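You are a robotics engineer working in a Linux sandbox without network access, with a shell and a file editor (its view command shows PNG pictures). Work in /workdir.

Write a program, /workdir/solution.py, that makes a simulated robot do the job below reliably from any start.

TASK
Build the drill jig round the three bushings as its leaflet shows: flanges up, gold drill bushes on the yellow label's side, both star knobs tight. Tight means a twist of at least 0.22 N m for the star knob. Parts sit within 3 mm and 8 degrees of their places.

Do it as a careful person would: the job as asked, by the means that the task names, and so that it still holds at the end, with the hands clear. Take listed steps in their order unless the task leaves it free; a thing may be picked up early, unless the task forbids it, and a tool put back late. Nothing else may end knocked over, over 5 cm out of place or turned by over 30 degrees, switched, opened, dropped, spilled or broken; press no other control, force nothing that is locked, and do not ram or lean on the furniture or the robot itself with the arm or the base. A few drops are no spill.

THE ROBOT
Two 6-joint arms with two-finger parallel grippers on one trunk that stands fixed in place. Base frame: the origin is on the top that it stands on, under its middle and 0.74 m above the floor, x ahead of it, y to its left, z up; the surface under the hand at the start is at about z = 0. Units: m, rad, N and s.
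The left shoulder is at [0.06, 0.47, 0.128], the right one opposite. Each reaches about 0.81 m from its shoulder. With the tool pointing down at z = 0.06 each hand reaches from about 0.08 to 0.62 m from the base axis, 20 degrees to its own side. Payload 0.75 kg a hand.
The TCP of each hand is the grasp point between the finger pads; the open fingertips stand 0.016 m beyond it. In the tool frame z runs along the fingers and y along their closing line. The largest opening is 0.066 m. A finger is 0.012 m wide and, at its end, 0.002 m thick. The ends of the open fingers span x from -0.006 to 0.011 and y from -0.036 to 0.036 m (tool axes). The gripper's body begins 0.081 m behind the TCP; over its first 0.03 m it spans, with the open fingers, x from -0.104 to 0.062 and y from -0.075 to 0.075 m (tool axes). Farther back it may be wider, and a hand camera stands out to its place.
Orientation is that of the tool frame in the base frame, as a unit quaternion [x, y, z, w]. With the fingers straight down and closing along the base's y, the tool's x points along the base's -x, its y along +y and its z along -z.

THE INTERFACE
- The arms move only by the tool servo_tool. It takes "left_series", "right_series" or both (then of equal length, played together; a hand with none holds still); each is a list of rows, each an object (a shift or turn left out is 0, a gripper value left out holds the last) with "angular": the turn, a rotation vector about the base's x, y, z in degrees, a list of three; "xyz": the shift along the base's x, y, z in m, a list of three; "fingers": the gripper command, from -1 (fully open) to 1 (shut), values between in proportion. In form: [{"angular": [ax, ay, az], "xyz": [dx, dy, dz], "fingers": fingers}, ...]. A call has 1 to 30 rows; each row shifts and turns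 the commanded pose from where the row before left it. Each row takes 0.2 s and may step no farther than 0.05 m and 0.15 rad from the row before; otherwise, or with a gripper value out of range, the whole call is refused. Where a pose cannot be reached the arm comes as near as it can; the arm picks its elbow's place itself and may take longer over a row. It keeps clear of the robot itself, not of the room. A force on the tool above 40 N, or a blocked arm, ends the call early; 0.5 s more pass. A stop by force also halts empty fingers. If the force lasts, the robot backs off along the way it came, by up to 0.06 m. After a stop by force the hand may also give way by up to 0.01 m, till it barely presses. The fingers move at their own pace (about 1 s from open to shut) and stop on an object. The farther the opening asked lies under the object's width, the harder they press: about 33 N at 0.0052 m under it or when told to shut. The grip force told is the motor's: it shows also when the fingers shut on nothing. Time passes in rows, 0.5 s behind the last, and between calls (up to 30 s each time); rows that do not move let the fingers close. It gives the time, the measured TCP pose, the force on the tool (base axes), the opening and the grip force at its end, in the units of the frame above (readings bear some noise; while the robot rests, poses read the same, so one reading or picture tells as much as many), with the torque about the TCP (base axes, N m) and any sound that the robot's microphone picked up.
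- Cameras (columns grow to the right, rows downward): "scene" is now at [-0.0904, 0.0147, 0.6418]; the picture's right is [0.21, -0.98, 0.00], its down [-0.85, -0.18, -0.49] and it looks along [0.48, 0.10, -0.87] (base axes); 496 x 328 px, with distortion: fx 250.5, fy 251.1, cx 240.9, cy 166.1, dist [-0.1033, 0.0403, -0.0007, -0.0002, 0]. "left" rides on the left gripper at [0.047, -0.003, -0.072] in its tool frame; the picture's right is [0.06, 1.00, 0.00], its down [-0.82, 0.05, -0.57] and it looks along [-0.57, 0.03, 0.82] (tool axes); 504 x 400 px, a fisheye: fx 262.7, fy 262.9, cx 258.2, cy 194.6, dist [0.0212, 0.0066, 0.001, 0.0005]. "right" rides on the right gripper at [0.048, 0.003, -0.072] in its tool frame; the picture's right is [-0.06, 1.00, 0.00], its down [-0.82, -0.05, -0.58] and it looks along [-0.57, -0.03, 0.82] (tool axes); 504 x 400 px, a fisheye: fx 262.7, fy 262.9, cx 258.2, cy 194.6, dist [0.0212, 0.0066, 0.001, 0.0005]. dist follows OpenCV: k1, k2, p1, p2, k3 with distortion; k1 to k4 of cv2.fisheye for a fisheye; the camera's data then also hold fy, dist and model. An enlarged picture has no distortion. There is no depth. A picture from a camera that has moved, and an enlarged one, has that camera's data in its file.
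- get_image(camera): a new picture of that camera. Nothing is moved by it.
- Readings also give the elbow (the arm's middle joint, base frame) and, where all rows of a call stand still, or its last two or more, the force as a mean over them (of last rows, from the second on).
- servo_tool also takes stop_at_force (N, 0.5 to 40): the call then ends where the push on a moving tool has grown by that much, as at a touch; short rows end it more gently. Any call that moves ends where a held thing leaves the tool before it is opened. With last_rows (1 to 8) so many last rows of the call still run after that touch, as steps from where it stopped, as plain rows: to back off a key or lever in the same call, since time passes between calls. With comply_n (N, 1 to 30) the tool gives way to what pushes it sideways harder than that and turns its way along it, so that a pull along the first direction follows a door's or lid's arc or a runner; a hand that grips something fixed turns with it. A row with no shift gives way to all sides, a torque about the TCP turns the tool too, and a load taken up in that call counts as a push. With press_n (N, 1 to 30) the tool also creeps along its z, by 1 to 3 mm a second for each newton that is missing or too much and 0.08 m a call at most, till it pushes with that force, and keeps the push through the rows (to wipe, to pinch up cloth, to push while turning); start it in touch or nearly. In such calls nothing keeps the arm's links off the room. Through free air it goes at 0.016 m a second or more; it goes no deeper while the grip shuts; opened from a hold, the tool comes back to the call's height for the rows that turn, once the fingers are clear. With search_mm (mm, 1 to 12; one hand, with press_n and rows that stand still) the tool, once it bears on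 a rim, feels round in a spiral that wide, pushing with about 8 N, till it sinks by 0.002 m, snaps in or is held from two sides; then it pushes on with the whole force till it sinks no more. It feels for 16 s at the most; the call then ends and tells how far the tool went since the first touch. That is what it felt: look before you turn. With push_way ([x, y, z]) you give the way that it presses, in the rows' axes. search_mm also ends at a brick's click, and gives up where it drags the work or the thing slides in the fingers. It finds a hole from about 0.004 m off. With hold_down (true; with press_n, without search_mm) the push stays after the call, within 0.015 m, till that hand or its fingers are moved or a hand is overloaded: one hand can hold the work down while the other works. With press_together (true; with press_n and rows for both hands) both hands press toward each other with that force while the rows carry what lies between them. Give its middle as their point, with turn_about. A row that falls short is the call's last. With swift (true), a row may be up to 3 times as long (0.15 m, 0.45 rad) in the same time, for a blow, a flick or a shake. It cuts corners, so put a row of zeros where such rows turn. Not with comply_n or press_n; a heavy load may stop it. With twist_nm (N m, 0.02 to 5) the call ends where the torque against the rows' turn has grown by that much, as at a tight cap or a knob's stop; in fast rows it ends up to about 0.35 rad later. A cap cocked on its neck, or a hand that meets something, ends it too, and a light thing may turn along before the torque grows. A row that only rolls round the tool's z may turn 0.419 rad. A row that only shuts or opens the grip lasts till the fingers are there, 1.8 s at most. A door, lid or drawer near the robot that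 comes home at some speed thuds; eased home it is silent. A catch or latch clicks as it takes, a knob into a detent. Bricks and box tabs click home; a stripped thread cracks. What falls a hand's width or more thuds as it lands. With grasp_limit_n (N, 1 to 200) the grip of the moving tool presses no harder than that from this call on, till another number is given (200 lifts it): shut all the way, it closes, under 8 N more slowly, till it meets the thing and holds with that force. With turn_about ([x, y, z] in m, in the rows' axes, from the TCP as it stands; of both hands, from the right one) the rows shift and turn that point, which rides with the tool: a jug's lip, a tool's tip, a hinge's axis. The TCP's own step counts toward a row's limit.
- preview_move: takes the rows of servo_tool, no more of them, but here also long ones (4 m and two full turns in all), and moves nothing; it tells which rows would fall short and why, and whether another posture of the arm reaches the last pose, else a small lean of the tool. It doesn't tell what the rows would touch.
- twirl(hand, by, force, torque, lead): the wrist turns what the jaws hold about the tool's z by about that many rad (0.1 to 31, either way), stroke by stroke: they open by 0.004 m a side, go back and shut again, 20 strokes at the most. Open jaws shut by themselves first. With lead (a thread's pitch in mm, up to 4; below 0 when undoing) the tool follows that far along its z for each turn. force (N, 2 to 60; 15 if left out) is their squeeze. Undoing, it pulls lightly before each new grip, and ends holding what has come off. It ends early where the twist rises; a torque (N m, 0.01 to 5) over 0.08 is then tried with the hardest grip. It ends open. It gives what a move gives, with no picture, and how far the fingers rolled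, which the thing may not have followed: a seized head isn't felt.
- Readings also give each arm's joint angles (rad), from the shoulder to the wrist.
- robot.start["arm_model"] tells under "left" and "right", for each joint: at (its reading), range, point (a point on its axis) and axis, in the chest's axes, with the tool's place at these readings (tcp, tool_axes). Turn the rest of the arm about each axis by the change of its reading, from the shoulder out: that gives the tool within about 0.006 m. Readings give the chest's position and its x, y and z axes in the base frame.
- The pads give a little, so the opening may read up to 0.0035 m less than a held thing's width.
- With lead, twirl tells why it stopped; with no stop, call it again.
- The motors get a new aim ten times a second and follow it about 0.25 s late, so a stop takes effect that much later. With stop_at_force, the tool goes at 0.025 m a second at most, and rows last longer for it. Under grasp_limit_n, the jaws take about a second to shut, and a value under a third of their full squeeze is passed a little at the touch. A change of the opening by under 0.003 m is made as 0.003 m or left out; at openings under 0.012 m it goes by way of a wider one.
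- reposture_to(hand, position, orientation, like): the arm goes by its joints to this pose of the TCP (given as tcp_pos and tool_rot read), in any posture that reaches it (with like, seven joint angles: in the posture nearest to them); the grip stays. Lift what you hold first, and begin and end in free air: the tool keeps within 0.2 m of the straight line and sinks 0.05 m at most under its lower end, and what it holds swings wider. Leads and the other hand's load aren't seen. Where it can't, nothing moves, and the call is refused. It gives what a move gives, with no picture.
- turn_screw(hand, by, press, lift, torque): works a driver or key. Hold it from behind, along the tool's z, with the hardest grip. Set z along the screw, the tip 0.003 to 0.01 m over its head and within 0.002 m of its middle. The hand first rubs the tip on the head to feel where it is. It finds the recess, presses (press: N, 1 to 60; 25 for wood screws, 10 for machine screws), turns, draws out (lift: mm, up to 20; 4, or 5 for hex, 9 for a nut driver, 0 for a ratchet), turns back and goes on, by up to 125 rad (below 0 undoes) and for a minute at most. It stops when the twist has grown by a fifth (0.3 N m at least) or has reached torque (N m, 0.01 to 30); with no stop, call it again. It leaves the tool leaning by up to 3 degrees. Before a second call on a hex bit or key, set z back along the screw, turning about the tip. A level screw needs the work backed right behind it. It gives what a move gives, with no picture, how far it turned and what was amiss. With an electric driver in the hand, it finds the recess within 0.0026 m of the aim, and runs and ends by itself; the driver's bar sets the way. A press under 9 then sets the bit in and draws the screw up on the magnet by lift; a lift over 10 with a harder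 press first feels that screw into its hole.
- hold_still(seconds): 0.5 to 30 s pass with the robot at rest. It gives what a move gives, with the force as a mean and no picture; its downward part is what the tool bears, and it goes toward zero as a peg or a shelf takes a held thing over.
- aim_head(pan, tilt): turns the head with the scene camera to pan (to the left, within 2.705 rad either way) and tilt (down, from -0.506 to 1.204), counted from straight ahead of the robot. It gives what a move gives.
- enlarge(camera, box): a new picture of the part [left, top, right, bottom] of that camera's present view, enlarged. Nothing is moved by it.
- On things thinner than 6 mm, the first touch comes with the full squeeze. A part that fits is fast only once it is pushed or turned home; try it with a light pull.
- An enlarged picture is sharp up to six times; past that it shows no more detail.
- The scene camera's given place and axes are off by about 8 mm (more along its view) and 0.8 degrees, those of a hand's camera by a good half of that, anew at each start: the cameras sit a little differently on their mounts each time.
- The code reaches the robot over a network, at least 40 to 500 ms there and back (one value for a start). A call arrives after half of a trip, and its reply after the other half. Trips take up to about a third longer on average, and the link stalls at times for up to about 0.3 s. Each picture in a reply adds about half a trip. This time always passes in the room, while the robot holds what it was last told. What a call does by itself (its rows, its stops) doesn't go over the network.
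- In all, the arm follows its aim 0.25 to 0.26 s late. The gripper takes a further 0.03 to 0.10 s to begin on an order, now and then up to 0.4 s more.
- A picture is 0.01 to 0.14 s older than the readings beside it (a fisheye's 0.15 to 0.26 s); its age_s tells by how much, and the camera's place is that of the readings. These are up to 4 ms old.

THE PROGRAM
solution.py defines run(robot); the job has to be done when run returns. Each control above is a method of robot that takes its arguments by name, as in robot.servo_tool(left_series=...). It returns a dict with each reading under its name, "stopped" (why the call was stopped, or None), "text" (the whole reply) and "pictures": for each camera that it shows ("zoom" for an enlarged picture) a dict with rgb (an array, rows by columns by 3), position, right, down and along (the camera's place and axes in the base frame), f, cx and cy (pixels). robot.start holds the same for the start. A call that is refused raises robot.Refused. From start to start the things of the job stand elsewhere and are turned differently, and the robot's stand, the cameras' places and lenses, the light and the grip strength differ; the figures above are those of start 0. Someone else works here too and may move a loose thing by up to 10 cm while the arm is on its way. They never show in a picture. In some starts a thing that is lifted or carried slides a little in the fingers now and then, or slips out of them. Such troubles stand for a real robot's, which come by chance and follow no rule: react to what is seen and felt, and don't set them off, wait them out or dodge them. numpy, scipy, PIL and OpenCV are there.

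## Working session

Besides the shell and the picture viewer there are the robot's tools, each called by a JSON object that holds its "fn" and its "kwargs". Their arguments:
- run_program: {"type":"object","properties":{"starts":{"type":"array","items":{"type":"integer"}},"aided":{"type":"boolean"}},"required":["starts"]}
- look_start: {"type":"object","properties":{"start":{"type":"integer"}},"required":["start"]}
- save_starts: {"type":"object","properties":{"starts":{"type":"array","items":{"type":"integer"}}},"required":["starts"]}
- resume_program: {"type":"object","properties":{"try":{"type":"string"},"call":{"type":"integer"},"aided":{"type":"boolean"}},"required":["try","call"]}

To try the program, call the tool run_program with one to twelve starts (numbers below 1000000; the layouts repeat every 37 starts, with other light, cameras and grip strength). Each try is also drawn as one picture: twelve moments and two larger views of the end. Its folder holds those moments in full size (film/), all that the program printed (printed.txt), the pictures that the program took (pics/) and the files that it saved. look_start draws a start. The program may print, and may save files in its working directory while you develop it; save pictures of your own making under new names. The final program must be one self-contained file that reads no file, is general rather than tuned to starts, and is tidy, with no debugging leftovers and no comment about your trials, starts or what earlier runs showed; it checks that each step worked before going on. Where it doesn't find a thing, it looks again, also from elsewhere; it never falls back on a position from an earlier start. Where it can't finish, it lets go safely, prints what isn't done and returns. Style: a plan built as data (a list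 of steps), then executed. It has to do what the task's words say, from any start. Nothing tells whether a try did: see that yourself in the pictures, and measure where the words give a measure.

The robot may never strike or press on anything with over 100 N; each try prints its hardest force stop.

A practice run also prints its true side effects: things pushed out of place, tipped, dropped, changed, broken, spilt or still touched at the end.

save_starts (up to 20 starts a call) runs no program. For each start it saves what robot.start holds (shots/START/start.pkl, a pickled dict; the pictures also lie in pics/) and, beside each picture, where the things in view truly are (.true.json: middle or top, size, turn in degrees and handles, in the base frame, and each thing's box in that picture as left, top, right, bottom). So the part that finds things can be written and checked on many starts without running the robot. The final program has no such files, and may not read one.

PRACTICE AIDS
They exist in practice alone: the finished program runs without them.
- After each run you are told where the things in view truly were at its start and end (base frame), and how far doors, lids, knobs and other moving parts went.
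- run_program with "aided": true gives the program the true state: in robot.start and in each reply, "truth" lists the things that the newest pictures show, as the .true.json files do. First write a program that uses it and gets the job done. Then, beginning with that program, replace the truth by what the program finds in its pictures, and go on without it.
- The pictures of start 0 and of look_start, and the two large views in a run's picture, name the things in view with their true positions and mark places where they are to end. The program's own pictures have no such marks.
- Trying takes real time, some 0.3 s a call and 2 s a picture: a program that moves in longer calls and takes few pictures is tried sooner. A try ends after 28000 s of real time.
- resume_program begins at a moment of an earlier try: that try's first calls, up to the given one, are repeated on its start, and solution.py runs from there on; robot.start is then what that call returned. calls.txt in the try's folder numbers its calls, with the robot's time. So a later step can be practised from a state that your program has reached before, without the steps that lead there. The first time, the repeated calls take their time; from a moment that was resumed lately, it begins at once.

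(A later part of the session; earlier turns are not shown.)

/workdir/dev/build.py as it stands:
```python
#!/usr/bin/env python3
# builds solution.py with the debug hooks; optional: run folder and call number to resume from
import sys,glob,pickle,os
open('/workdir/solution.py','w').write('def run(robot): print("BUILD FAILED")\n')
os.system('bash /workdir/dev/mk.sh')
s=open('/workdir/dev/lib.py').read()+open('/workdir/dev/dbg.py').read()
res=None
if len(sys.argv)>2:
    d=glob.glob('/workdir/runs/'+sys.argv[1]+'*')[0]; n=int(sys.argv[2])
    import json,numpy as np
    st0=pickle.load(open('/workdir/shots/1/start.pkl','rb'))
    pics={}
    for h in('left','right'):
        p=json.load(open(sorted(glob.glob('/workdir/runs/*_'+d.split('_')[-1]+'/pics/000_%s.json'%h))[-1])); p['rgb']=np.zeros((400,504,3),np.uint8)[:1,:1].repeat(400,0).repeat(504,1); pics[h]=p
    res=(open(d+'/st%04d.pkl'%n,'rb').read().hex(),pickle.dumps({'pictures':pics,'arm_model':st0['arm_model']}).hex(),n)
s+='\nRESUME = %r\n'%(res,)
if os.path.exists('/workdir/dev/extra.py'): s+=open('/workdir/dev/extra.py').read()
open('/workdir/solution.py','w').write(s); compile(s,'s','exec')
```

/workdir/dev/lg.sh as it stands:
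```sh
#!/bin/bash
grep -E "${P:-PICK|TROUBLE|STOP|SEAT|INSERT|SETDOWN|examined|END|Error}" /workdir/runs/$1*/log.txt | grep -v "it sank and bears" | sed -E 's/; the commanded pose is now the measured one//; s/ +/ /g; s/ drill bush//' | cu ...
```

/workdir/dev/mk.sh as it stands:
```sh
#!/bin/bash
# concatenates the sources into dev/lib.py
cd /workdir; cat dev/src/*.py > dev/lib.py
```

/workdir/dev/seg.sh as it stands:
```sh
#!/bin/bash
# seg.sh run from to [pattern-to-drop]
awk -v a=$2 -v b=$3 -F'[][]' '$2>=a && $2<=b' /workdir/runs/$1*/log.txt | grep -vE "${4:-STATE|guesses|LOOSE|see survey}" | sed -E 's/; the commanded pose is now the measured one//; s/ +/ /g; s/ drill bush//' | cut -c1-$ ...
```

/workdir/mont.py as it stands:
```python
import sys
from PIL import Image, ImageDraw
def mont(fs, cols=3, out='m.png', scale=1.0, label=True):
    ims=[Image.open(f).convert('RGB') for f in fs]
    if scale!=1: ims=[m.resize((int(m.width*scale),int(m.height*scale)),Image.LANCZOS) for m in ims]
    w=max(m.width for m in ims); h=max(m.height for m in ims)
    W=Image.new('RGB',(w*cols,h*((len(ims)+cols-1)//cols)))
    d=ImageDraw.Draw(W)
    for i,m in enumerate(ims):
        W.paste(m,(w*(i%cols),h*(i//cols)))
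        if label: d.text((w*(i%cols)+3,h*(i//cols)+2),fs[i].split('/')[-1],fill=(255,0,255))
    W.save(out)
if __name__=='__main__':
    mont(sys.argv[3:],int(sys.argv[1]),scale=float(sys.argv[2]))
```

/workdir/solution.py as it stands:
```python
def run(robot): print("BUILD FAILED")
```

```bash
cd /workdir/dev; P='PICK|TROUBLE|SEAT|LOOSE|examined' N=40 W=200 ./lg.sh 049_start29; python3 build.py; tail -n 2 ../solution.py
```

```text
[594] PICK t=0 right gold at [ 105. -144. 10.] pitch 0 lean 0.00 yaw -75 -> [ 323. -108. 61.] cost 0.35 open 31
[601] examined gold [ 108. -147. 13.] 0 0.76 -> 0.61
[601] TROUBLE the gold does not lie as expected
[616] LOOSE 6 of 6 black [ 268. -214. 11.] 0 0.74; gold [ 419. -395. 11.] 0 0.73; gold [ 108. -146. 11.] 180 0.72; gold [475. -75. 10.] 0 0.71; black [ 217. -218. 11.] 0 0.69; black [393. -44. 11.] 0 
[616] PICK t=1092 right gold at [ 419. -395. 11.] pitch 0 lean 0.00 yaw -150 -> [ 323. -108. 61.] cost 0.32 open 31
[621] examined gold [ 419. -394. 11.] 0 0.73 -> 0.70
[642] SEAT gold 0.62 [-0.04 0.61 0.61] -0.1
[642] PICK t=1137 right gold at [475. -75. 10.] pitch 0 lean 0.25 yaw -120 -> [331. -46. 61.] cost 0.83 open 31
[647] examined gold [474. -75. 10.] 0 0.71 -> 0.71
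[669] SEAT gold 0.63 [-0.03 0.03 -0.11] -0.1
[669] PICK t=1175 right gold at [ 108. -146. 11.] pitch 180 lean -0.72 yaw 15 -> [160. -50. 7.] cost 7.31 open 31
[674] examined gold [ 107. -145. 15.] 180 0.72 -> 0.59
[690] PICK t=1241 left gold at [160. -37. 8.] pitch 90 lean 0.88 yaw 90 -> [160. -40. 0.] cost 7.21 open 31
[698] examined gold [156. -44. 15.] 90 0.72 -> 0.58
[715] PICK t=1299 left gold at [159. -42. 10.] pitch 0 lean 0.00 yaw 90 -> [339. 14. 61.] cost 0.38 open 31
[721] examined gold [163. -36. 13.] 0 0.72 -> 0.68
[742] SEAT gold 0.60 [ 0.1 -0.17 1. ] 0.0
[742] PICK t=1339 right black at [ 268. -214. 11.] pitch 0 lean 0.25 yaw -90 -> [ 287. -101. 61.] cost 2.57 open 31
[749] examined black [ 268. -215. 12.] 0 0.74 -> 0.60
[770] SEAT black 0.73 [-0.12 0.46 -0.13] -0.1
[770] PICK t=1385 right black at [ 217. -218. 11.] pitch 0 lean -0.25 yaw 90 -> [302. 19. 61.] cost 3.05 open 31
[776] examined black [ 218. -217. 14.] 0 0.69 -> 0.83
[797] SEAT black 0.72 [ 0.43 -0.44 2.07] -0.1
[797] PICK t=1438 right black at [393. -44. 11.] pitch 0 lean 0.00 yaw 90 -> [294. -42. 61.] cost 0.42 open 31
[802] examined black [393. -42. 11.] 0 0.65 -> 0.53
[822] SEAT black 0.52 [ 0.36 -0.2 -0.25] -0.0

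RESUME = None
```

{"fn": "run_program", "kwargs": {"starts": [32,33,34,35,36]}}

```text
start 32: the program ran to its end; ended at 1343 s after 785 calls; force stops 0; side effects: none; picture: runs/050_start32/film.png
truly, at the start (base frame, m): jig base middle [0.335, -0.02, 0.045], turned -90.0 degrees; locating spigot middle [0.415, -0.298, 0.022], turned 7.0 degrees; undrilled bushing middle [0.42, 0.353, 0.013], turned 80.0 degrees; gold drill bush middle [0.171, -0.268, 0.007], turned -89.0 degrees; black drill bush middle [0.204, -0.414, 0.011], turned -44.0 degrees; locating spigot middle [0.115, -0.107, 0.022], turned -7.0 degrees; undrilled bushing middle [0.424, -0.011, 0.013], turned 161.0 degrees; gold drill bush middle [0.14, -0.263, 0.011], turned 24.0 degrees; black drill bush middle [0.211, -0.031, 0.023], turned 83.0 degrees; locating spigot middle [0.159, -0.353, 0.022], turned -149.0 degrees; undrilled bushing middle [0.172, 0.324, 0.013], turned 28.0 degrees; gold drill bush middle [0.174, -0.183, 0.011], turned -49.0 degrees; black drill bush middle [0.258, -0.186, 0.011], turned 23.0 degrees; bush plate middle [0.223, -0.014, 0.006], turned -89.0 degrees; spacer pillar middle [0.234, 0.27, 0.018], turned -127.0 degrees; slotted washer middle [0.479, 0.281, 0.005], turned -23.0 degrees
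truly, at the end (base frame, m): jig base middle [0.335, -0.02, 0.045], turned -90.0 degrees; undrilled bushing middle [0.335, -0.02, 0.047], turned 36.0 degrees; gold drill bush middle [0.317, 0.042, 0.072], turned 89.0 degrees; black drill bush middle [0.353, 0.042, 0.072], turned -164.0 degrees; gold drill bush middle [0.317, -0.02, 0.072], turned -7.0 degrees; black drill bush middle [0.353, -0.082, 0.072], turned 84.0 degrees; undrilled bushing middle [0.335, 0.042, 0.047], turned -2.0 degrees; gold drill bush middle [0.317, -0.082, 0.072], turned -68.0 degrees; black drill bush middle [0.353, -0.02, 0.072], turned 38.0 degrees; bush plate middle [0.335, -0.02, 0.066], turned -90.0 degrees; slotted washer middle [0.336, 0.095, 0.077], turned -88.0 degrees; spacer pillar middle [0.335, -0.135, 0.042], turned 47.0 degrees; slotted washer middle [0.335, -0.134, 0.077], turned -91.0 degrees; star knob middle [0.335, -0.135, 0.094], turned 150.0 degrees; star knob middle [0.335, 0.095, 0.094], turned 150.0 degrees; bush block middle [0.271, -0.294, 0.011], turned -89.0 degrees
fitted 19 tight 2 real 1565 s

start 33: the program ran to its end; ended at 1860 s after 982 calls; force stops 0; side effects: none; picture: runs/050_start33/film.png
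truly, at the start (base frame, m): jig base middle [0.335, -0.02, 0.045], turned -90.0 degrees; locating spigot middle [0.159, -0.354, 0.022], turned -150.0 degrees; undrilled bushing middle [0.12, -0.102, 0.013], turned 77.0 degrees; gold drill bush middle [0.278, -0.404, 0.011], turned -11.0 degrees; black drill bush middle [0.315, -0.208, 0.011], turned 19.0 degrees; locating spigot middle [0.184, -0.258, 0.022], turned -158.0 degrees; undrilled bushing middle [0.32, 0.382, 0.013], turned -123.0 degrees; gold drill bush middle [0.287, -0.134, 0.011], turned 166.0 degrees; black drill bush middle [0.414, -0.356, 0.011], turned 69.0 degrees; locating spigot middle [0.599, -0.265, 0.022], turned 152.0 degrees; undrilled bushing middle [0.205, 0.204, 0.013], turned -55.0 degrees; gold drill bush middle [0.416, -0.116, 0.011], turned 130.0 degrees; black drill bush middle [0.2, -0.1, 0.023], turned -99.0 degrees; bush plate middle [0.227, -0.01, 0.006], turned -97.0 degrees; spacer pillar middle [0.473, 0.305, 0.018], turned -167.0 degrees; slotted washer middle [0.445, 0.096, 0.005], turned 27.0 degrees
truly, at the end (base frame, m): jig base middle [0.335, -0.02, 0.045], turned -90.0 degrees; gold drill bush middle [0.317, -0.02, 0.072], turned -24.0 degrees; black drill bush middle [0.353, 0.042, 0.072], turned 16.0 degrees; gold drill bush middle [0.317, 0.042, 0.072], turned 179.0 degrees; black drill bush middle [0.353, -0.02, 0.072], turned 145.0 degrees; undrilled bushing middle [0.336, 0.042, 0.047], turned -71.0 degrees; gold drill bush middle [0.317, -0.082, 0.072], turned 56.0 degrees; black drill bush middle [0.353, -0.082, 0.072], turned -85.0 degrees; bush plate middle [0.335, -0.02, 0.066], turned -90.0 degrees; slotted washer middle [0.335, 0.095, 0.077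], turned -88.0 degrees; spacer pillar middle [0.335, -0.135, 0.042], turned -76.0 degrees; slotted washer middle [0.335, -0.135, 0.077], turned -91.0 degrees; star knob middle [0.335, 0.095, 0.094], turned -29.0 degrees; star knob middle [0.335, -0.135, 0.094], turned -149.0 degrees; bush block middle [0.295, -0.3, 0.011], turned -90.0 degrees; vee block middle [0.63, 0.42, 0.023], turned -80.0 degrees
Trying again: the fingers missed the spigot.
Trying again: the left arm was at the end of its reach.
Trying again: the left arm was at the end of its reach.
Trying again: the left arm was at the end of its reach.
Trying again: the left arm was at the end of its reach.
fitted 19 tight 2 real 2550 s

start 34: the program ran to its end; ended at 1494 s after 867 calls; force stops 0; side effects: none; picture: runs/050_start34/film.png
truly, at the start (base frame, m): jig base middle [0.425, 0.222, 0.045], turned 94.0 degrees; locating spigot middle [0.451, -0.172, 0.022], turned -13.0 degrees; undrilled bushing middle [0.287, 0.064, 0.013], turned -44.0 degrees; gold drill bush middle [0.472, 0.011, 0.011], turned 87.0 degrees; black drill bush middle [0.211, 0.104, 0.011], turned -5.0 degrees; locating spigot middle [0.356, 0.026, 0.022], turned -176.0 degrees; undrilled bushing middle [0.346, 0.483, 0.013], turned -30.0 degrees; gold drill bush middle [0.238, -0.346, 0.011], turned -160.0 degrees; black drill bush middle [0.165, -0.294, 0.011], turned -142.0 degrees; locating spigot middle [0.098, -0.157, 0.022], turned -105.0 degrees; undrilled bushing middle [0.218, 0.506, 0.013], turned -103.0 degrees; gold drill bush middle [0.424, 0.011, 0.011], turned 67.0 degrees; black drill bush middle [0.255, -0.093, 0.011], turned -166.0 degrees; bush plate middle [0.157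, 0.089, 0.006], turned 87.0 degrees; spacer pillar middle [0.301, 0.209, 0.018], turned 50.0 degrees; slotted washer middle [0.228, 0.384, 0.005], turned -29.0 degrees
truly, at the end (base frame, m): jig base middle [0.425, 0.222, 0.045], turned 95.0 degrees; gold drill bush middle [0.448, 0.162, 0.072], turned 137.0 degrees; black drill bush middle [0.402, 0.282, 0.072], turned 60.0 degrees; gold drill bush middle [0.438, 0.285, 0.072], turned -124.0 degrees; black drill bush middle [0.407, 0.221, 0.072], turned -109.0 degrees; locating spigot middle [0.43, 0.16, 0.032], turned -11.0 degrees; gold drill bush middle [0.443, 0.223, 0.072], turned 72.0 degrees; black drill bush middle [0.411, 0.159, 0.072], turned 3.0 degrees; bush plate middle [0.425, 0.222, 0.066], turned 95.0 degrees; spacer pillar middle [0.434, 0.107, 0.042], turned 160.0 degrees; slotted washer middle [0.434, 0.107, 0.077], turned 96.0 degrees; spacer pillar middle [0.415, 0.336, 0.042], turned -36.0 degrees; slotted washer middle [0.415, 0.336, 0.077], turned 94.0 degrees; star knob middle [0.434, 0.107, 0.094], turned 96.0 degrees; star knob middle [0.415, 0.337, 0.094], turned 36.0 degrees; bush block middle [0.295, -0.2, 0.011], turned -90.0 degrees
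Trying again: the black drill bush was not seen in the fingers.
fitted 19 tight 2 real 1712 s

start 35: the program ran to its end; ended at 1346 s after 769 calls; force stops 0; side effects: none; picture: runs/050_start35/film.png
truly, at the start (base frame, m): jig base middle [0.335, -0.02, 0.045], turned -90.0 degrees; locating spigot middle [0.425, -0.276, 0.022], turned 69.0 degrees; undrilled bushing middle [0.011, 0.148, 0.013], turned 6.0 degrees; gold drill bush middle [0.179, -0.022, 0.011], turned 99.0 degrees; black drill bush middle [0.412, -0.079, 0.011], turned 63.0 degrees; locating spigot middle [0.157, -0.365, 0.022], turned 113.0 degrees; undrilled bushing middle [0.48, 0.201, 0.013], turned 166.0 degrees; gold drill bush middle [0.169, -0.161, 0.011], turned -112.0 degrees; black drill bush middle [0.235, -0.005, 0.023], turned 51.0 degrees; locating spigot middle [0.443, -0.177, 0.022], turned -101.0 degrees; undrilled bushing middle [0.279, 0.279, 0.013], turned 106.0 degrees; gold drill bush middle [0.17, -0.231, 0.011], turned -66.0 degrees; black drill bush middle [0.23, -0.111, 0.023], turned 66.0 degrees; bush plate middle [0.234, -0.02, 0.006], turned -89.0 degrees; spacer pillar middle [0.195, 0.27, 0.018], turned -77.0 degrees; slotted washer middle [0.158, 0.041, 0.005], turned 71.0 degrees
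truly, at the end (base frame, m): jig base middle [0.335, -0.02, 0.045], turned -90.0 degrees; gold drill bush middle [0.317, -0.081, 0.072], turned 69.0 degrees; black drill bush middle [0.353, -0.019, 0.072], turned 34.0 degrees; gold drill bush middle [0.317, -0.019, 0.072], turned -156.0 degrees; black drill bush middle [0.353, 0.042, 0.072], turned 96.0 degrees; gold drill bush middle [0.317, 0.043, 0.072], turned -140.0 degrees; black drill bush middle [0.353, -0.081, 0.072], turned 126.0 degrees; bush plate middle [0.335, -0.02, 0.066], turned -90.0 degrees; slotted washer middle [0.335, -0.134, 0.077], turned -91.0 degrees; spacer pillar middle [0.335, -0.135, 0.042], turned 134.0 degrees; slotted washer middle [0.335, 0.095, 0.077], turned -89.0 degrees; star knob middle [0.335, -0.135, 0.094], turned 32.0 degrees; star knob middle [0.335, 0.095, 0.094], turned 30.0 degrees; bush block middle [0.295, -0.3, 0.011], turned -90.0 degrees; vee block middle [0.63, 0.42, 0.023], turned -80.0 degrees; vee block middle [0.645, 0.505, 0.023], turned -97.0 degrees
fitted 19 tight 2 real 1511 s

start 36: the program ran to its end; ended at 3770 s after 1939 calls; force stops 0; side effects: none; picture: runs/050_start36/film.png
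truly, at the start (base frame, m): jig base middle [0.352, 0.009, 0.045], turned -87.0 degrees; locating spigot middle [0.549, -0.39, 0.022], turned -159.0 degrees; undrilled bushing middle [0.44, 0.332, 0.013], turned 10.0 degrees; gold drill bush middle [0.292, -0.444, 0.007], turned 161.0 degrees; black drill bush middle [0.458, -0.105, 0.011], turned -28.0 degrees; locating spigot middle [0.435, -0.234, 0.022], turned 1.0 degrees; undrilled bushing middle [0.089, -0.044, 0.013], turned -75.0 degrees; gold drill bush middle [0.299, -0.211, 0.011], turned -32.0 degrees; black drill bush middle [0.22, 0.026, 0.023], turned -144.0 degrees; locating spigot middle [0.468, -0.356, 0.022], turned -151.0 degrees; undrilled bushing middle [0.348, 0.253, 0.013], turned -28.0 degrees; gold drill bush middle [0.354, -0.189, 0.011], turned 149.0 degrees; black drill bush middle [0.15, -0.288, 0.011], turned -26.0 degrees; bush plate middle [0.239, -0.002, 0.006], turned -90.0 degrees; spacer pillar middle [0.272, 0.249, 0.018], turned 83.0 degrees; slotted washer middle [0.225, 0.192, 0.005], turned -100.0 degrees
truly, at the end (base frame, m): jig base middle [0.352, 0.009, 0.045], turned -87.0 degrees; gold drill bush middle [0.292, -0.444, 0.007], turned 161.0 degrees; black drill bush middle [0.458, -0.105, 0.011], turned -28.0 degrees; undrilled bushing middle [0.349, 0.07, 0.047], turned -103.0 degrees; gold drill bush middle [0.333, 0.008, 0.072], turned -105.0 degrees; black drill bush middle [0.123, 0.041, 0.011], turned -144.0 degrees; gold drill bush middle [0.337, -0.054, 0.072], turned 168.0 degrees; black drill bush middle [0.15, -0.288, 0.011], turned -26.0 degrees; bush plate middle [0.352, 0.009, 0.066], turned 93.0 degrees; spacer pillar middle [0.358, -0.106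, 0.042], turned 40.0 degrees; slotted washer middle [0.345, 0.124, 0.077], turned -86.0 degrees; slotted washer middle [0.357, -0.106, 0.077], turned 113.0 degrees; star knob middle [0.345, 0.124, 0.094], turned -26.0 degrees; star knob middle [0.358, -0.106, 0.094], turned 154.0 degrees; bush block middle [0.303, -0.331, 0.011], turned -113.0 degrees; vee block middle [0.63, 0.42, 0.023], turned -80.0 degrees
Trying again: the right arm was at the end of its reach.
Trying again: the left arm was stopped in row 6 (left hand): the held thing left the tool; the commanded pose is now the measured one.
Trying again: the gold drill bush does not lie as expected.
Trying again: no gold drill bush was found.
Trying again: no gold drill bush was found.
Trying again: no gold drill bush was found.
Trying again: the gold drill bush does not lie as expected.
Trying again: no gold drill bush was found.
Trying again: no gold drill bush was found.
Trying again: no gold drill bush was found.
Trying again: the gold drill bush does not lie as expected.
Trying again: no gold drill bush was found.
Trying again: no gold drill bush was found.
Trying again: no gold drill bush was found.
Trying again: no gold drill bush was found.
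Trying again: no gold drill bush was found.
Trying again: no gold drill bush was found.
Trying again: no gold drill bush was found.
Trying again: no gold drill bush was found.
Trying again: the gold drill bush does not lie as expected.
Not done: fit gold drill bush (1 of 3).
Not done: fit black drill bush (3 of 3).
fitted 15 tight 2 real 3856 s
```

```bash
cd /workdir/dev; P='PICK|TROUBLE|SEAT|LOOSE|READY|TIGHTEN' N=100 W=260 ./lg.sh 050_start36
```

```text
[69] LOOSE 19 of 19 plate [236. -4. 6.] 0 0.99; star [ 87. -189. 13.] 0 0.81; washe [434. 84. 5.] 0 0.82; washe [225. 191. 5.] 0 0.81; star [442. 20. 13.] 0 0.75; bushi [ 86. -44. 13.] 0 0.69; pilla [184. 405. 18.] 0 0.74; black [219. 24. 23.] 0 0.77; pilla [2
[69] READY base [350.26 5.49] -87.54009584163784 [np.float64(0.8100000000000003), np.float64(0.7200000000000002)] [array([ 21.87, 10.64, -12.57, -39.83, -6.64, -17.98, 3.29, 0.85, 4.85]), array([ -4.81, 8.77, -9.92, -27.2 , 48.92, -11.27, 0.73, 0.28, 8.86])]
[69] PICK t=134 right spigot at [ 462. -362. 22.] pitch 0 lean 0.00 yaw -150 -> [353. -56. 10.] cost 0.33 open 32
[95] SEAT spigot 0.77 [-0.04 -0.15 0.48] -0.0
[95] PICK t=173 right spigot at [ 543. -397. 22.] pitch 0 lean 0.25 yaw -135 -> [350. 5. 10.] cost 0.88 open 32
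[122] SEAT spigot 0.79 [-0.04 -0.22 0.15] 0.0
[122] PICK t=215 right spigot at [-102. -163. 12.] pitch 90 lean -0.65 yaw -1 -> [140. 40. 0.] cost 3.85 open 32
[125] TROUBLE the right arm was at the end of its reach
[193] LOOSE 17 of 17 plate [237. -4. 6.] 0 0.96; washe [434. 84. 4.] 0 0.81; star [ 87. -189. 13.] 0 0.80; washe [225. 191. 5.] 0 0.80; star [442. 20. 13.] 0 0.75; pilla [183. 405. 18.] 0 0.75; pilla [273. 246. 18.] 0 0.75; bushi [ 86. -44. 13.] 0 0.67; black 
[193] PICK t=391 right spigot at [ 430. -239. 22.] pitch 0 lean -0.25 yaw 105 -> [347. 68. 10.] cost 1.71 open 32
[222] SEAT spigot 0.80 [ 0.36 0.09 -0.37] 0.0
[222] PICK t=440 left bushing at [ 86. -44. 13.] pitch 0 lean 0.00 yaw 135 -> [346. 68. 34.] cost 0.39 open 60
[250] SEAT bushing 0.87 [ 0.31 0.45 -0.55] -0.0
[250] PICK t=485 left bushing at [349. 250. 13.] pitch 0 lean 0.00 yaw 90 -> [350. 6. 34.] cost 0.75 open 60
[275] SEAT bushing 0.87 [-0.2 -0.01 -0.26] -0.1
[275] PICK t=523 left bushing at [442. 325. 13.] pitch 0 lean -0.25 yaw 45 -> [353. -57. 34.] cost 1.18 open 60
[300] SEAT bushing 0.88 [-0.04 -0.12 0.25] 0.0
[300] PICK t=561 left pillar at [183. 405. 18.] pitch 0 lean -0.25 yaw 150 -> [346. 121. 24.] cost 2.67 open 38
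[327] SEAT pillar 0.95 [ 0.22 0.59 -0.29] -0.0
[327] PICK t=610 left pillar at [273. 246. 18.] pitch 0 lean 0.00 yaw 135 -> [140. 40. 0.] cost 0.11 open 38
[346] PICK t=647 right pillar at [140. 39. 18.] pitch 0 lean 0.00 yaw -75 -> [ 357. -108. 24.] cost 0.23 open 38
[374] SEAT pillar 0.92 [ 0.3 -0.57 0.59] 0.0
[374] PICK t=691 right black at [219. 24. 23.] pitch 0 lean 0.00 yaw -105 -> [120. 40. 0.] cost 0.06 open 31
[392] PICK t=749 left plate at [237. -4. 6.] pitch 0 lean 0.00 yaw 89 -> [351. 5. 60.] cost 0.71 open 66
[432] SEAT plate 0.95 [-0.15 0.03 -0.21] 0.1
[432] PICK t=832 left washer at [434. 84. 4.] pitch 0 lean 0.25 yaw 45 -> [343. 120. 72.] cost 2.03 open 50
[441] TROUBLE the left arm was stopped in row 6 (left hand): the held thing left the tool
[516] LOOSE 10 of 10 star [ 87. -189. 13.] 0 0.80; washe [225. 191. 5.] 0 0.80; star [442. 20. 13.] 0 0.73; black [122. 41. 11.] 0 0.78; black [ 455. -110. 10.] 0 0.76; gold [ 350. -193. 11.] 0 0.73; black [ 144. -290. 11.] 0 0.73; washe [432. 85. 5.] 0 0.63; 
[516] PICK t=1003 left washer at [225. 191. 5.] pitch 0 lean 0.00 yaw 34 -> [343. 120. 72.] cost 0.30 open 50
[541] SEAT washer 0.88 [ 0.28 -0.01 -0.38] 0.1
[541] PICK t=1034 left washer at [432. 85. 5.] pitch 0 lean 0.00 yaw 16 -> [220. 20. 0.] cost 0.47 open 50
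[559] PICK t=1079 right washer at [220. 19. 5.] pitch 0 lean 0.00 yaw -75 -> [ 356. -110. 72.] cost 0.30 open 50
[587] SEAT washer 0.66 [-0.11 -0.88 -0.15] -0.6
[587] PICK t=1124 right star knob at [ 87. -189. 13.] pitch 0 lean 0.00 yaw -74 -> [ 355. -110. 81.] cost 0.19 open 53
[613] SEAT star knob 0.74 [0.72 0.52 4.19] 0.8
[613] PICK t=1168 left star knob at [442. 20. 13.] pitch 0 lean 0.25 yaw 93 -> [440. 200. 0.] cost 1.23 open 53
[636] PICK t=1212 left star knob at [441. 199. 13.] pitch 0 lean 0.00 yaw 105 -> [345. 120. 81.] cost 0.09 open 53
[662] SEAT star knob 0.80 [0. 0.65 6.28] 0.7
[662] TIGHTEN
[666] SEAT star knob 0.70 [0.15 0.37 6.01] 0.8
[712] SEAT star knob 0.68 [-0.03 0.7 -0.26] 30.8
[712] TIGHTEN
[719] SEAT star knob 0.77 [ 0.11 -0.31 5.9 ] 0.4
[767] SEAT star knob 0.78 [ 0.17 -0.24 -0.63] 31.0
[767] PICK t=1487 right gold at [ 350. -193. 11.] pitch 0 lean 0.25 yaw -105 -> [335. -56. 61.] cost 0.69 open 31
[794] SEAT gold 0.62 [-0.36 -0.29 0.15] -0.1
[794] PICK t=1526 right gold at [ 295. -214. 11.] pitch 0 lean 0.00 yaw -165 -> [331. 4. 61.] cost 0.71 open 31
[820] SEAT gold 0.64 [ 0.14 -0.15 1.06] -0.3
[820] PICK t=1564 right gold at [ 285. -448. 8.] pitch 90 lean -0.65 yaw 80 -> [200. -20. 0.] cost 4.88 open 31
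[825] TROUBLE the gold does not lie as expected
[893] LOOSE 3 of 4 black [122. 41. 11.] 0 0.79; black [ 144. -290. 11.] 0 0.73; black [ 455. -110. 10.] 0 0.64
[897] SEAT gold 0.00 [-2.21 0.39 20.07] -0.1
[897] TROUBLE no gold was found
[965] LOOSE 3 of 4 black [122. 41. 11.] 0 0.79; black [ 144. -290. 11.] 0 0.72; black [-99. 230. 8.] 90 0.65
[969] SEAT gold 0.00 [-2.25 0.69 21.11] 0.1
[969] TROUBLE no gold was found
[1037] LOOSE 3 of 4 black [122. 41. 11.] 0 0.79; black [ 144. -290. 11.] 0 0.72; black [ 455. -110. 10.] 0 0.65
[1042] SEAT gold 0.00 [-2.28 0.57 20.01] -0.1
[1042] TROUBLE no gold was found
[1069] LOOSE 4 of 4 black [122. 41. 11.] 0 0.78; black [ 144. -290. 11.] 0 0.73; black [ 455. -110. 10.] 0 0.64; gold [ 285. -448. 8.] 90 0.53
[1069] PICK t=2043 right gold at [ 285. -448. 8.] pitch 90 lean 0.82 yaw -117 -> [200. -20. 0.] cost 7.53 open 31
[1074] TROUBLE the gold does not lie as expected
[1141] LOOSE 3 of 4 black [122. 41. 11.] 0 0.79; black [ 144. -290. 11.] 0 0.73; black [ 455. -110. 10.] 0 0.65
[1145] SEAT gold 0.00 [-2.53 0.82 20.63] 0.1
[1145] TROUBLE no gold was found
[1214] LOOSE 3 of 4 black [122. 41. 11.] 0 0.78; black [ 144. -290. 11.] 0 0.73; black [ 455. -110. 10.] 0 0.65
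[1219] SEAT gold 0.00 [-2.09 0.24 20.13] 0.2
[1219] TROUBLE no gold was found
[1283] LOOSE 3 of 4 black [122. 41. 11.] 0 0.79; black [ 144. -290. 11.] 0 0.72; black [ 455. -110. 10.] 0 0.64
[1287] SEAT gold 0.00 [-2.59 0.9 20.36] 0.0
[1287] TROUBLE no gold was found
[1315] LOOSE 4 of 4 black [122. 41. 11.] 0 0.78; black [ 144. -290. 11.] 0 0.73; black [ 455. -110. 10.] 0 0.65; gold [ 284. -448. 5.] 90 0.53
[1315] PICK t=2527 right gold at [ 284. -448. 5.] pitch 90 lean -0.65 yaw 64 -> [200. -20. 0.] cost 8.36 open 31
[1320] TROUBLE the gold does not lie as expected
[1389] LOOSE 3 of 4 black [122. 41. 11.] 0 0.78; black [ 144. -290. 11.] 0 0.73; black [ 455. -110. 10.] 0 0.64
[1394] SEAT gold 0.00 [-2.35 0.51 19.74] -0.0
[1394] TROUBLE no gold was found
[1464] LOOSE 3 of 4 black [122. 41. 11.] 0 0.78; black [ 144. -290. 11.] 0 0.73; black [ 455. -110. 10.] 0 0.65
[1469] SEAT gold 0.00 [-2.87 0.93 20.64] -0.1
[1469] TROUBLE no gold was found
[1536] LOOSE 3 of 4 black [122. 41. 11.] 0 0.79; black [ 144. -290. 11.] 0 0.73; black [ 455. -110. 10.] 0 0.64
[1541] SEAT gold 0.00 [-2.51 0.52 20.59] -0.0
[1541] TROUBLE no gold was found
[1605] LOOSE 3 of 4 black [122. 41. 11.] 0 0.79; black [ 144. -290. 11.] 0 0.72; black [ 455. -110. 10.] 0 0.65
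[1609] SEAT gold 0.00 [-1.92 0.16 20.37] -0.1
[1609] TROUBLE no gold was found
[1674] LOOSE 3 of 4 black [122. 41. 11.] 0 0.78; black [ 144. -290. 11.] 0 0.72; black [ 455. -110. 10.] 0 0.64
[1679] SEAT gold 0.00 [-2.29 0.43 20.04] -0.0
[1679] TROUBLE no gold was found
[1749] LOOSE 3 of 4 black [122. 41. 11.] 0 0.78; black [ 144. -290. 11.] 0 0.73; black [ 455. -110. 10.] 0 0.65
[1754] SEAT gold 0.00 [-2.59 0.59 20.82] -0.1
[1754] TROUBLE no gold was found
[1823] LOOSE 3 of 4 black [122. 41. 11.] 0 0.78; black [ 144. -290. 11.] 0 0.73; black [-99. 230. 7.] 90 0.67
[1828] SEAT gold 0.00 [-2.43 0.87 21.22] 0.0
[1828] TROUBLE no gold was found
[1895] LOOSE 3 of 4 black [122. 41. 11.] 0 0.79; black [ 144. -290. 11.] 0 0.73; black [ 455. -110. 10.] 0 0.65
[1900] SEAT gold 0.00 [-2.13 0.16 20.29] 0.0
[1900] TROUBLE no gold was found
[1927] LOOSE 4 of 4 black [122. 41. 11.] 0 0.79; black [ 144. -290. 11.] 0 0.73; black [ 455. -110. 10.] 0 0.65; gold [ 283. -448. 5.] 90 0.55
[1927] PICK t=3729 right gold at [ 283. -448. 5.] pitch 90 lean 0.82 yaw -116 -> [200. -20. 0.] cost 9.50 open 31
```

View /workdir/runs/050_start36/film.png

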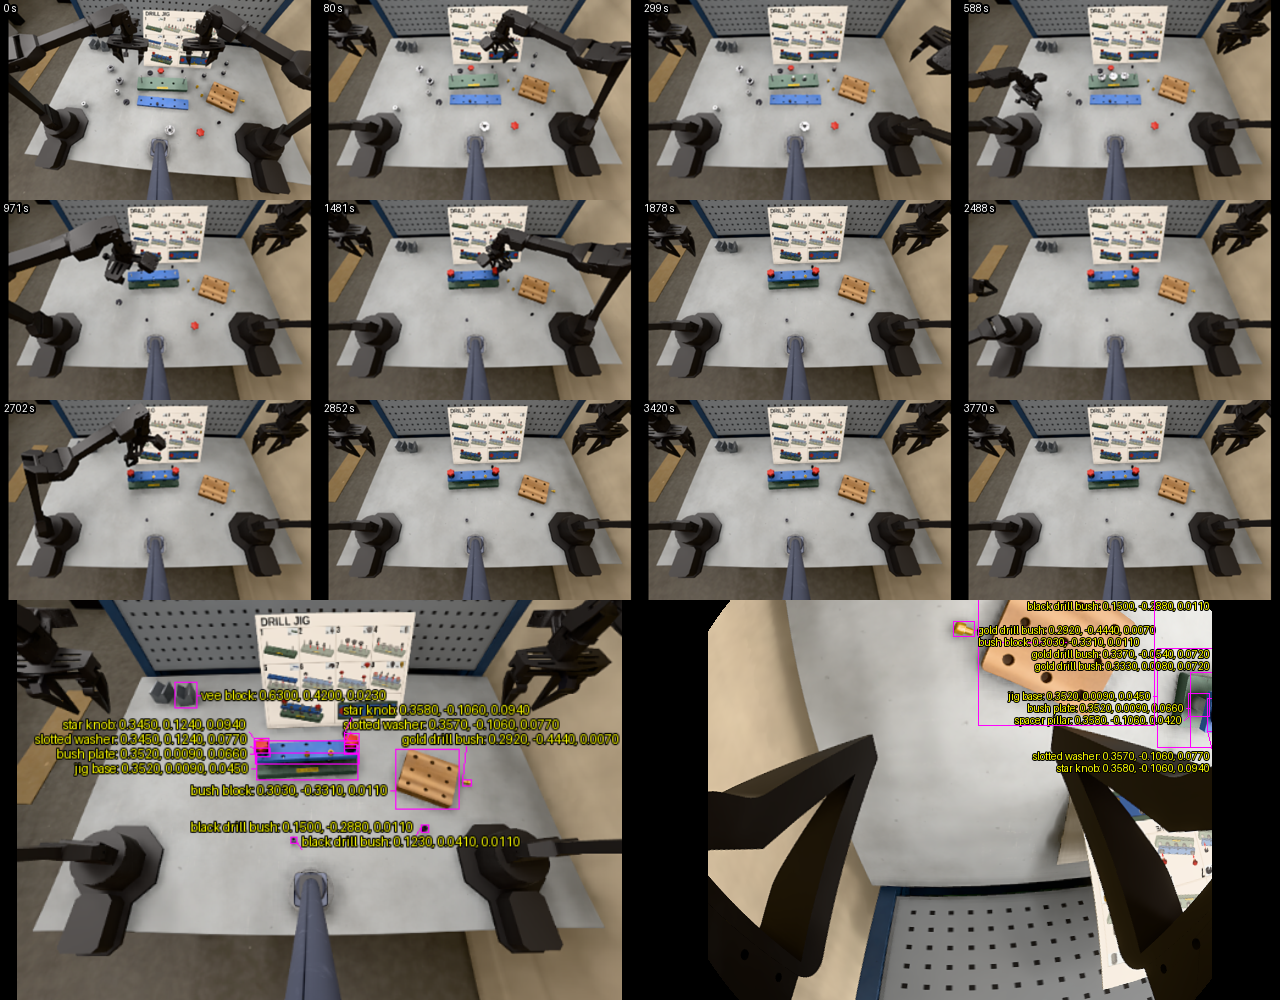

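```bash
cd /workdir/dev; ./seg.sh 050_start36 820 826; ./seg.sh 050_start36 1069 1075; ./seg.sh 050_start36 1315 1321; ./seg.sh 050_start36 516 588 'move|affirm|spread'; cd ../runs/050_start36; ls o082* o107* o132* o054* o055* o056* o058* o193*
```

```text
[820] see sight_seat sup 0.64 n 215 d [-0.15 -0.15 1.06] [-0.34 0.27 -0.28]
[820] see sight_seat sup 0.48 n 199 d [-0.07 0.01 0. ] [-0.2 0.25 -0.2 ]
[820] SEAT gold 0.64 [ 0.14 -0.15 1.06] -0.3
[820] PICK t=1564 right gold at [ 285. -448. 8.] pitch 90 lean -0.65 yaw 80 -> [200. -20. 0.] cost 4.88 open 31
[821] spread 50.0 -> 50.5 0.1
[823] affirm [-1. 0. 1. 0. -0. -0.] bias [ -2. -6. 9. 3. -10. 0.] 0.8 s
[824] move z 63.3 err [ 0.02 -0.84 -0.3 ] [0.12 0.35 0.07] F [-0. -2. 3.]
[825] see examine sup 0.26 n 111 d [ 3.95 -2.6 -1.14] [-0.01 0.01 -2.16]
[825] see examine sup 0.20 n 82 d [-3.24 -7.43 -7.6 ] [-0.01 0. 2.73]
[825] examined gold [ 286. -449. 8.] 90 0.51 -> 0.26
[825] TROUBLE the gold does not lie as expected
[826] spread 66.0 -> 65.9 0.1
[1069] see examine sup 0.27 n 40 d [ 2.73 -1.27 -1.24] [ 0.06 -0.11 -0. ]
[1069] see examine sup 0.30 n 40 d [ 4.09 -0.44 -1.03] [-0.06 0.11 0. ]
[1069] examined gold [ 287. -452. 11.] 180 0.36 -> 0.00
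[1069] PICK t=2043 right gold at [ 285. -448. 8.] pitch 90 lean 0.82 yaw -117 -> [200. -20. 0.] cost 7.53 open 31
[1070] spread 50.0 -> 50.0 0.0
[1072] affirm [-0. -0. 1. 1. -0. -0.] bias [-2. -2. 3. -2. -5. -4.] 0.9 s
[1073] move z 62.1 err [-0.4 -0.14 -0.36] [ 0.44 -0.14 -0.36] F [ 1. -1. 4.]
[1074] see examine sup 0.35 n 128 d [ 1.97 1.44 -6.04] [ 0.01 -0.01 16.6 ]
[1074] see examine sup 0.25 n 97 d [ 1.23 -6.61 -5.74] [ 0.08 -0.04 16.93]
[1074] examined gold [ 288. -447. 4.] 90 0.53 -> 0.35
[1074] TROUBLE the gold does not lie as expected
[1075] spread 66.0 -> 65.9 0.0
[1315] see examine sup 0.21 n 37 d [-1.4 1.79 -4.44] [0.01 0.04 0. ]
[1315] see examine sup 0.37 n 56 d [ 0.12 3.18 -7.02] [-0.01 0.08 0. ]
[1315] examined gold [ 324. -403. 27.] 180 0.30 -> 0.00
[1315] PICK t=2527 right gold at [ 284. -448. 5.] pitch 90 lean -0.65 yaw 64 -> [200. -20. 0.] cost 8.36 open 31
[1316] spread 50.0 -> 50.0 0.1
[1318] affirm [-0. -1. 1. 0. -0. -0.] bias [-1. -0. 3. -1. -6. -0.] 0.8 s
[1319] move z 60.9 err [-0.51 -0.22 -0.29] [ 0.24 0.07 -0.26] F [ 0. -0. 3.]
[1320] see examine sup 0.24 n 84 d [ 3.23 1.68 -5.92] [-0.09 0.05 15.15]
[1320] see examine sup 0.26 n 100 d [ 0.79 -9.09 -0.27] [ 0. -0. 18.27]
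[1320] examined gold [ 283. -457. 7.] 90 0.53 -> 0.26
[1320] TROUBLE the gold does not lie as expected
[1321] spread 66.0 -> 65.9 0.1
[516] guesses [0.08 0.45 0.01] 
[516] LOOSE 10 of 10 star [ 87. -189. 13.] 0 0.80; washe [225. 191. 5.] 0 0.80; star [442. 20. 13.] 0 0.73; black [122. 41. 11.] 0 0.78; black [ 455. -110. 10.] 0 0.76; g
[516] STATE
[516] PICK t=1003 left washer at [225. 191. 5.] pitch 0 lean 0.00 yaw 34 -> [343. 120. 72.] cost 0.30 open 50
[521] see examine sup 0.77 n 340 d [ 0.53 -1.67 -0.75] [-0.27 0.19 10.99]
[521] examined washer [226. 189. 6.] 0 0.80 -> 0.77
[528] see sight_jig sup 0.72 n 234 d [ 3.04 0.52 -0.94] [-0.11 -0.07 0.24]
[529] see best sup 0.58 n 390 d [-0.18 -0.56 -0.4 ] [-0.75 0.14 -0. ]
[529] hold [ 2.93 0.2 11.11] axis [ 0.56 -0.33] 
[531] see sight_jig sup 0.76 n 229 d [-0.73 -0.48 1.01] [-0.71 0.07 -0.18]
[536] INSERT True [-115. 0. 72.] at [-115.34 -0.55 72.07] tilt [-0.89 0.04] yaw -90.3 F [ 1. -1. 14.]
[536] release at [-115.34 -0.55 72.07] tilt [-0.89 0.04] yaw -90.3 F [ 1. -1. 14.]
[540] see sight_seat sup 0.69 n 346 d [-0.53 0.56 1.48] [-0.29 0.16 -0.17]
[541] see sight_seat sup 0.88 n 294 d [-0. -0.28 -0.38] [-0.1 -0.11 0.14]
[541] SEAT washer 0.88 [ 0.28 -0.01 -0.38] 0.1
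[541] STATE
[541] PICK t=1034 left washer at [432. 85. 5.] pitch 0 lean 0.00 yaw 16 -> [220. 20. 0.] cost 0.47 open 50
[546] see examine sup 0.45 n 219 d [ 0.47 1.11 -2.24] [-0.12 0.4 20.68]
[546] examined washer [432. 86. 4.] 0 0.63 -> 0.45
[550] SETDOWN
[553] see best sup 0.60 n 427 d [ 0.27 0.02 -0.46] [-0.17 0.63 0.03]
[553] hold [ 3.75 -0.11 14.09] axis [ 0.82 -0.23] 
[556] release at [ -19.73 -129.54 0.94] tilt [-0.03 -0.12] yaw -32.7 F [ 1. -1. 12.]
[559] STATE
[559] PICK t=1079 right washer at [220. 19. 5.] pitch 0 lean 0.00 yaw -75 -> [ 356. -110. 72.] cost 0.30 open 50
[567] see examine sup 0.66 n 319 d [ 0.01 1.95 -2.11] [0.23 0.02 4.84]
[567] examined washer [220. 21. 4.] 0 0.63 -> 0.66
[574] see sight_jig sup 0.76 n 217 d [ 0.09 -0.16 -0.2 ] [-0.04 -0.26 -0.68]
[575] see best sup 0.55 n 351 d [0.53 0.81 1.37] [ 0.71 -0.35 -0.86]
[575] hold [ 2.77 0.14 10.84] axis [ 0.53 -0.33] 
[577] see sight_jig sup 0.68 n 197 d [-0.37 0.3 -0.58] [-0.09 -0.21 0.27]
[582] INSERT True [115. 0. 72.] at [114.28 -0.76 72.09] tilt [ 0.2 -0.24] yaw -90.0 F [-0. 0. 16.]
[582] release at [114.28 -0.76 72.09] tilt [ 0.2 -0.24] yaw -90.0 F [-0. 0. 16.]
[586] see sight_seat sup 0.67 n 327 d [-0.79 -0.24 0.41] [-0.08 0.04 0.38]
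[587] see sight_seat sup 0.66 n 242 d [-0.88 0.07 -0.15] [ 0.03 -0.06 -0.63]
[587] SEAT washer 0.66 [-0.11 -0.88 -0.15] -0.6
[587] STATE
[587] PICK t=1124 right star knob at [ 87. -189. 13.] pitch 0 lean 0.00 yaw -74 -> [ 355. -110. 81.] cost 0.19 open 53
o0540.jpg
o0541.jpg
o0546.jpg
o0553.jpg
o0567.jpg
o0586.jpg
o0587.jpg
o0820.jpg
o0825.jpg
o1074.jpg
o1320.jpg
o1933.jpg
```

```bash
cd /workdir/runs/050_start36; python3 /workdir/mont.py 4 0.8 o0825.jpg o1074.jpg o1320.jpg o0541.jpg o0546.jpg o0553.jpg o0567.jpg o0587.jpg; cat /workdir/dev/src/30_vision.py
```

```text
# ---------------------------------------------------------------- pictures and model fitting

class Picture:
    """A camera picture with its lens and its pose T in the base frame."""

    def __init__(self, data, T=None):
        self.rgb = np.asarray(data["rgb"])
        self.size = np.array(self.rgb.shape[1::-1])
        self.told = pose(data["position"],
                         Rotation.from_matrix(np.c_[data["right"], data["down"], data["along"]]).as_matrix())
        self.T = self.told if T is None else T
        self.f = np.array([data["f"], data.get("fy", data["f"])])
        self.centre = np.array([data["cx"], data["cy"]])
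        self.model, self.dist = data.get("model"), data.get("dist")
        self.blockers = []
        logs = cv2.GaussianBlur(np.log(self.rgb.astype(np.float32) + 25), (0, 0), 0.8)
        self.tones = logs @ np.float32([[1 / 3, 1, -0.5], [1 / 3, -1, -0.5], [1 / 3, 0, 1]])
        self.light = cv2.GaussianBlur((self.rgb.astype(np.float32) / 255) ** 2.2, (0, 0), 0.8)
        self.fields = {}

    def lens(self, points):
        """Pixels of points given in the camera's frame."""
        xy, z = points[..., :2], points[..., 2:]
        if self.model == "fisheye":
            r = norm(xy)[..., None] + 1e-12
            t = np.arctan2(r, z)
            xy = xy / r * t * np.polyval([*self.dist[::-1], 1], t * t)
        else:
            xy = xy / np.maximum(z, MM)
            if self.model == "radial":
                xy = xy * np.polyval([self.dist[1], self.dist[0], 1], (xy * xy).sum(-1, keepdims=True))
        return xy * self.f + self.centre

    def pixels(self, points):
        return self.lens(moved(inverse(self.T), points))

    def rays(self, pixels):
        """Directions, in the base frame, in which the pixels look."""
        xy = (np.asarray(pixels, float) - self.centre) / self.f
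        r = norm(xy)[..., None] + 1e-12
        t = r
        if self.model:
            terms = self.dist[::-1] if self.model == "fisheye" else self.dist[1::-1]
            for _ in range(8):
                t = r / np.polyval([*terms, 1], t * t)
        t = t if self.model == "fisheye" else np.arctan(t)
        return np.concatenate([xy / r * np.sin(t), np.cos(t)], -1) @ self.T[:3, :3].T

    def on_level(self, pixels, z):
        way = self.rays(pixels)
        return self.T[:3, 3] + way * (z - self.T[2, 3]) / np.minimum(way[..., 2:], -0.01)

    def pixel_size(self, point):
        depth = moved(inverse(self.T), point)
        return (norm(depth) if self.model == "fisheye" else max(depth[2], 0.01)) / self.f[0]

    def holds(self, pixels, margin=3):
        return ((pixels >= margin) & (pixels < self.size - 1 - margin)).all(-1)

    def edge_field(self, shrink):
        """Strength (0 to 1) and doubled direction of the edges, as complex numbers."""
        if shrink not in self.fields:
            tones = self.tones
            if shrink > 1:
                tones = cv2.GaussianBlur(tones, (0, 0), 0.4 * shrink)[::shrink, ::shrink]
            slope = cv2.Scharr(tones, cv2.CV_32F, 1, 0) + 1j * cv2.Scharr(tones, cv2.CV_32F, 0, 1)
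            field = (slope * slope).sum(-1) / 32 ** 2
            power = np.abs(field).astype(np.float32)
            floor = 0.015 ** 2 + 4 * np.median(power)
            self.fields[shrink] = (field / (cv2.dilate(power, np.ones((3, 3))) + floor)).astype(np.complex64)
        return self.fields[shrink]

    def visible(self, points):
        """Which of the points no known solid hides."""
        free = np.ones(len(points), bool)
        for shape, T in self.blockers:
            back = inverse(T)
            free &= ~shape.hides(moved(back, points), moved(back, self.T[:3, 3]))
        return free

    def outline(self, shape, T, spacing=4):
        """The shape's edges in view: points in its own frame, their pixels and their normals there."""
        eye = moved(inverse(T), self.T[:3, 3])
        distance = max(norm(np.clip(eye, shape.low, shape.high) - eye), 0.018)
        points, tangents = shape.edges(eye, spacing * distance / self.f[0])
        keep = self.holds(self.pixels(moved(T, points)))
        keep[keep] = ~shape.hides(points[keep], eye)
        keep[keep] = self.visible(moved(T, points[keep]))
        points, tangents = points[keep], tangents[keep]
        pixels = self.pixels(moved(T, points))
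        along = unit(self.pixels(moved(T, points + 0.1 * MM * tangents)) - pixels)
        return points, pixels, along[:, ::-1] * [-1, 1]

    def nearest_edges(self, pixels, normals, reach):
        """How far along each normal the best edge lies, and whether there is one."""
        t = np.arange(-reach - 1.5, reach + 1.6, 0.5)
        spots = pixels[:, None] + t[:, None] * normals[:, None]
        side = normals[:, None, ::-1] * [-1, 1]
        strip = sum(cv2.remap(self.light, np.float32(spots + k * side), None, cv2.INTER_CUBIC, None, cv2.BORDER_REPLICATE)
                    for k in (-1, 0, 1)) / 3
        slope, t = norm(strip[:, 2:] - strip[:, :-2]), t[2:-2]
        before, at, after = slope[:, :-2], slope[:, 1:-1], slope[:, 2:]
        contrast = at / (norm(strip[:, 2:-2]) + 0.03)
        merit = (at >= before) * (at > after) * (contrast > 0.05) * np.minimum(contrast, 0.2) * np.exp(-(t / reach) ** 2)
        best = np.arange(len(pixels)), merit.argmax(1)
        bend = np.minimum(before[best] - 2 * at[best] + after[best], -1e-9)
        return t[best[1]] + 0.25 * (before[best] - after[best]) / bend, merit[best] > 0


@dataclass
class Fit:
    """A shape's pose as found in a picture."""
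    T: np.ndarray
    support: float = 0.0
    count: int = 0
    information: np.ndarray = None


def best_shift(picture, pixels, normals, reach, shrink):
    """The pixel shift within reach that lays an outline best on the picture's edges, and its score."""
    if len(pixels) < 12:
        return np.zeros(2), 0.0
    r = int(np.ceil(reach / shrink))
    field = np.pad(picture.edge_field(shrink), r + 1)
    windows = np.lib.stride_tricks.sliding_window_view(field, (2 * r + 1, 2 * r + 1))
    total = np.zeros((2 * r + 1, 2 * r + 1), np.complex64)
    turns = ((normals[:, 0] - 1j * normals[:, 1]) ** 2).astype(np.complex64)
    for (x, y), turn in zip(np.round(pixels / shrink).astype(int) + 1, turns):
        total += turn * windows[y, x]
    row, column = np.unravel_index(total.real.argmax(), total.shape)
    return (np.array([column, row]) - r) * float(shrink), total.real[row, column] / len(pixels)


def slide_onto(picture, shape, T, reach, plane=UP):
    """Slides the shape in a plane, by up to reach (m), to where it suits the picture best."""
    middle = moved(T, shape.middle)
    size = picture.pixel_size(middle)
    shrink = int(np.clip(round(max(reach / size / 25, 0.3 * MM / size)), 1, 4))
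    _, pixels, normals = picture.outline(shape, T, 2 + 2 * shrink)
    shift, score = best_shift(picture, pixels, normals, reach / size, shrink)
    way = picture.rays(picture.pixels(middle) + shift)
    eye = picture.T[:3, 3]
    return shifted(T, eye + way * ((middle - eye) @ plane) / (way @ plane) - middle), score


def refine(picture, shape, T, slack, reaches=(5, 3, 2, 1.5)):
    """Fits the shape to the picture's edges. slack is the covariance of its shift and turn (base axes)."""
    root = np.linalg.cholesky(slack + 1e-12 * np.eye(6))
    x = np.zeros(6)

    def placed(x):
        return nudged(T, root @ x)

    for reach in reaches:
        points, pixels, normals = picture.outline(shape, placed(x))
        if len(points) < 12:
            return Fit(T)
        offsets, found = picture.nearest_edges(pixels, normals, reach)
        world = moved(placed(x), points)
        arms = world - placed(x)[:3, 3]
        pull = np.stack([((picture.pixels(world + 1e-5 * e) - pixels) * normals).sum(1) for e in np.eye(3)], 1)
        jacobian = np.c_[pull, np.cross(arms, pull)] / 1e-5
        A, dx = jacobian @ root, np.zeros(6)
        for spread in np.linspace(reach / 2, max(reach / 4, 0.5), 5):
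            weight = found / (1 + ((offsets - A @ dx) / spread) ** 2) ** 2 * min(1, 100 / len(points)) / spread ** 2
            dx = np.linalg.solve(A.T * weight @ A + np.eye(6), A.T * weight @ offsets - x)
        x = x + dx
    close = found & (np.abs(offsets - A @ dx) < 1)
    return Fit(placed(x), close.mean(), int(close.sum()), jacobian.T * weight @ jacobian)


def slack(shift, turn, axes=np.eye(3)):
    """A covariance from the spreads of shift (mm) and turn (degrees) along the given axes."""
    frame = np.kron(np.eye(2), axes[:3, :3])
    return frame @ np.diag(np.r_[np.array(shift) * MM, np.radians(turn)] ** 2) @ frame.T


def locate(picture, shape, guesses, reach, doubt):
    """The best fit near any of the guessed poses, which may be off by reach (m) across the view."""
    view = unit(moved(guesses[0], shape.middle) - picture.T[:3, 3])
    tries = sorted((slide_onto(picture, shape, T, reach, view) for T in guesses), key=lambda result: -result[1])
    blur = max(1.0, 0.2 * MM / picture.pixel_size(moved(guesses[0], shape.middle)))
    reaches = [r * blur for r in (6, 4, 2.5)] + [1.5 * blur ** 0.5] * 2
    return max((refine(picture, shape, T, doubt, reaches) for T, _ in tries[:3]), key=lambda fit: fit.support)
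```

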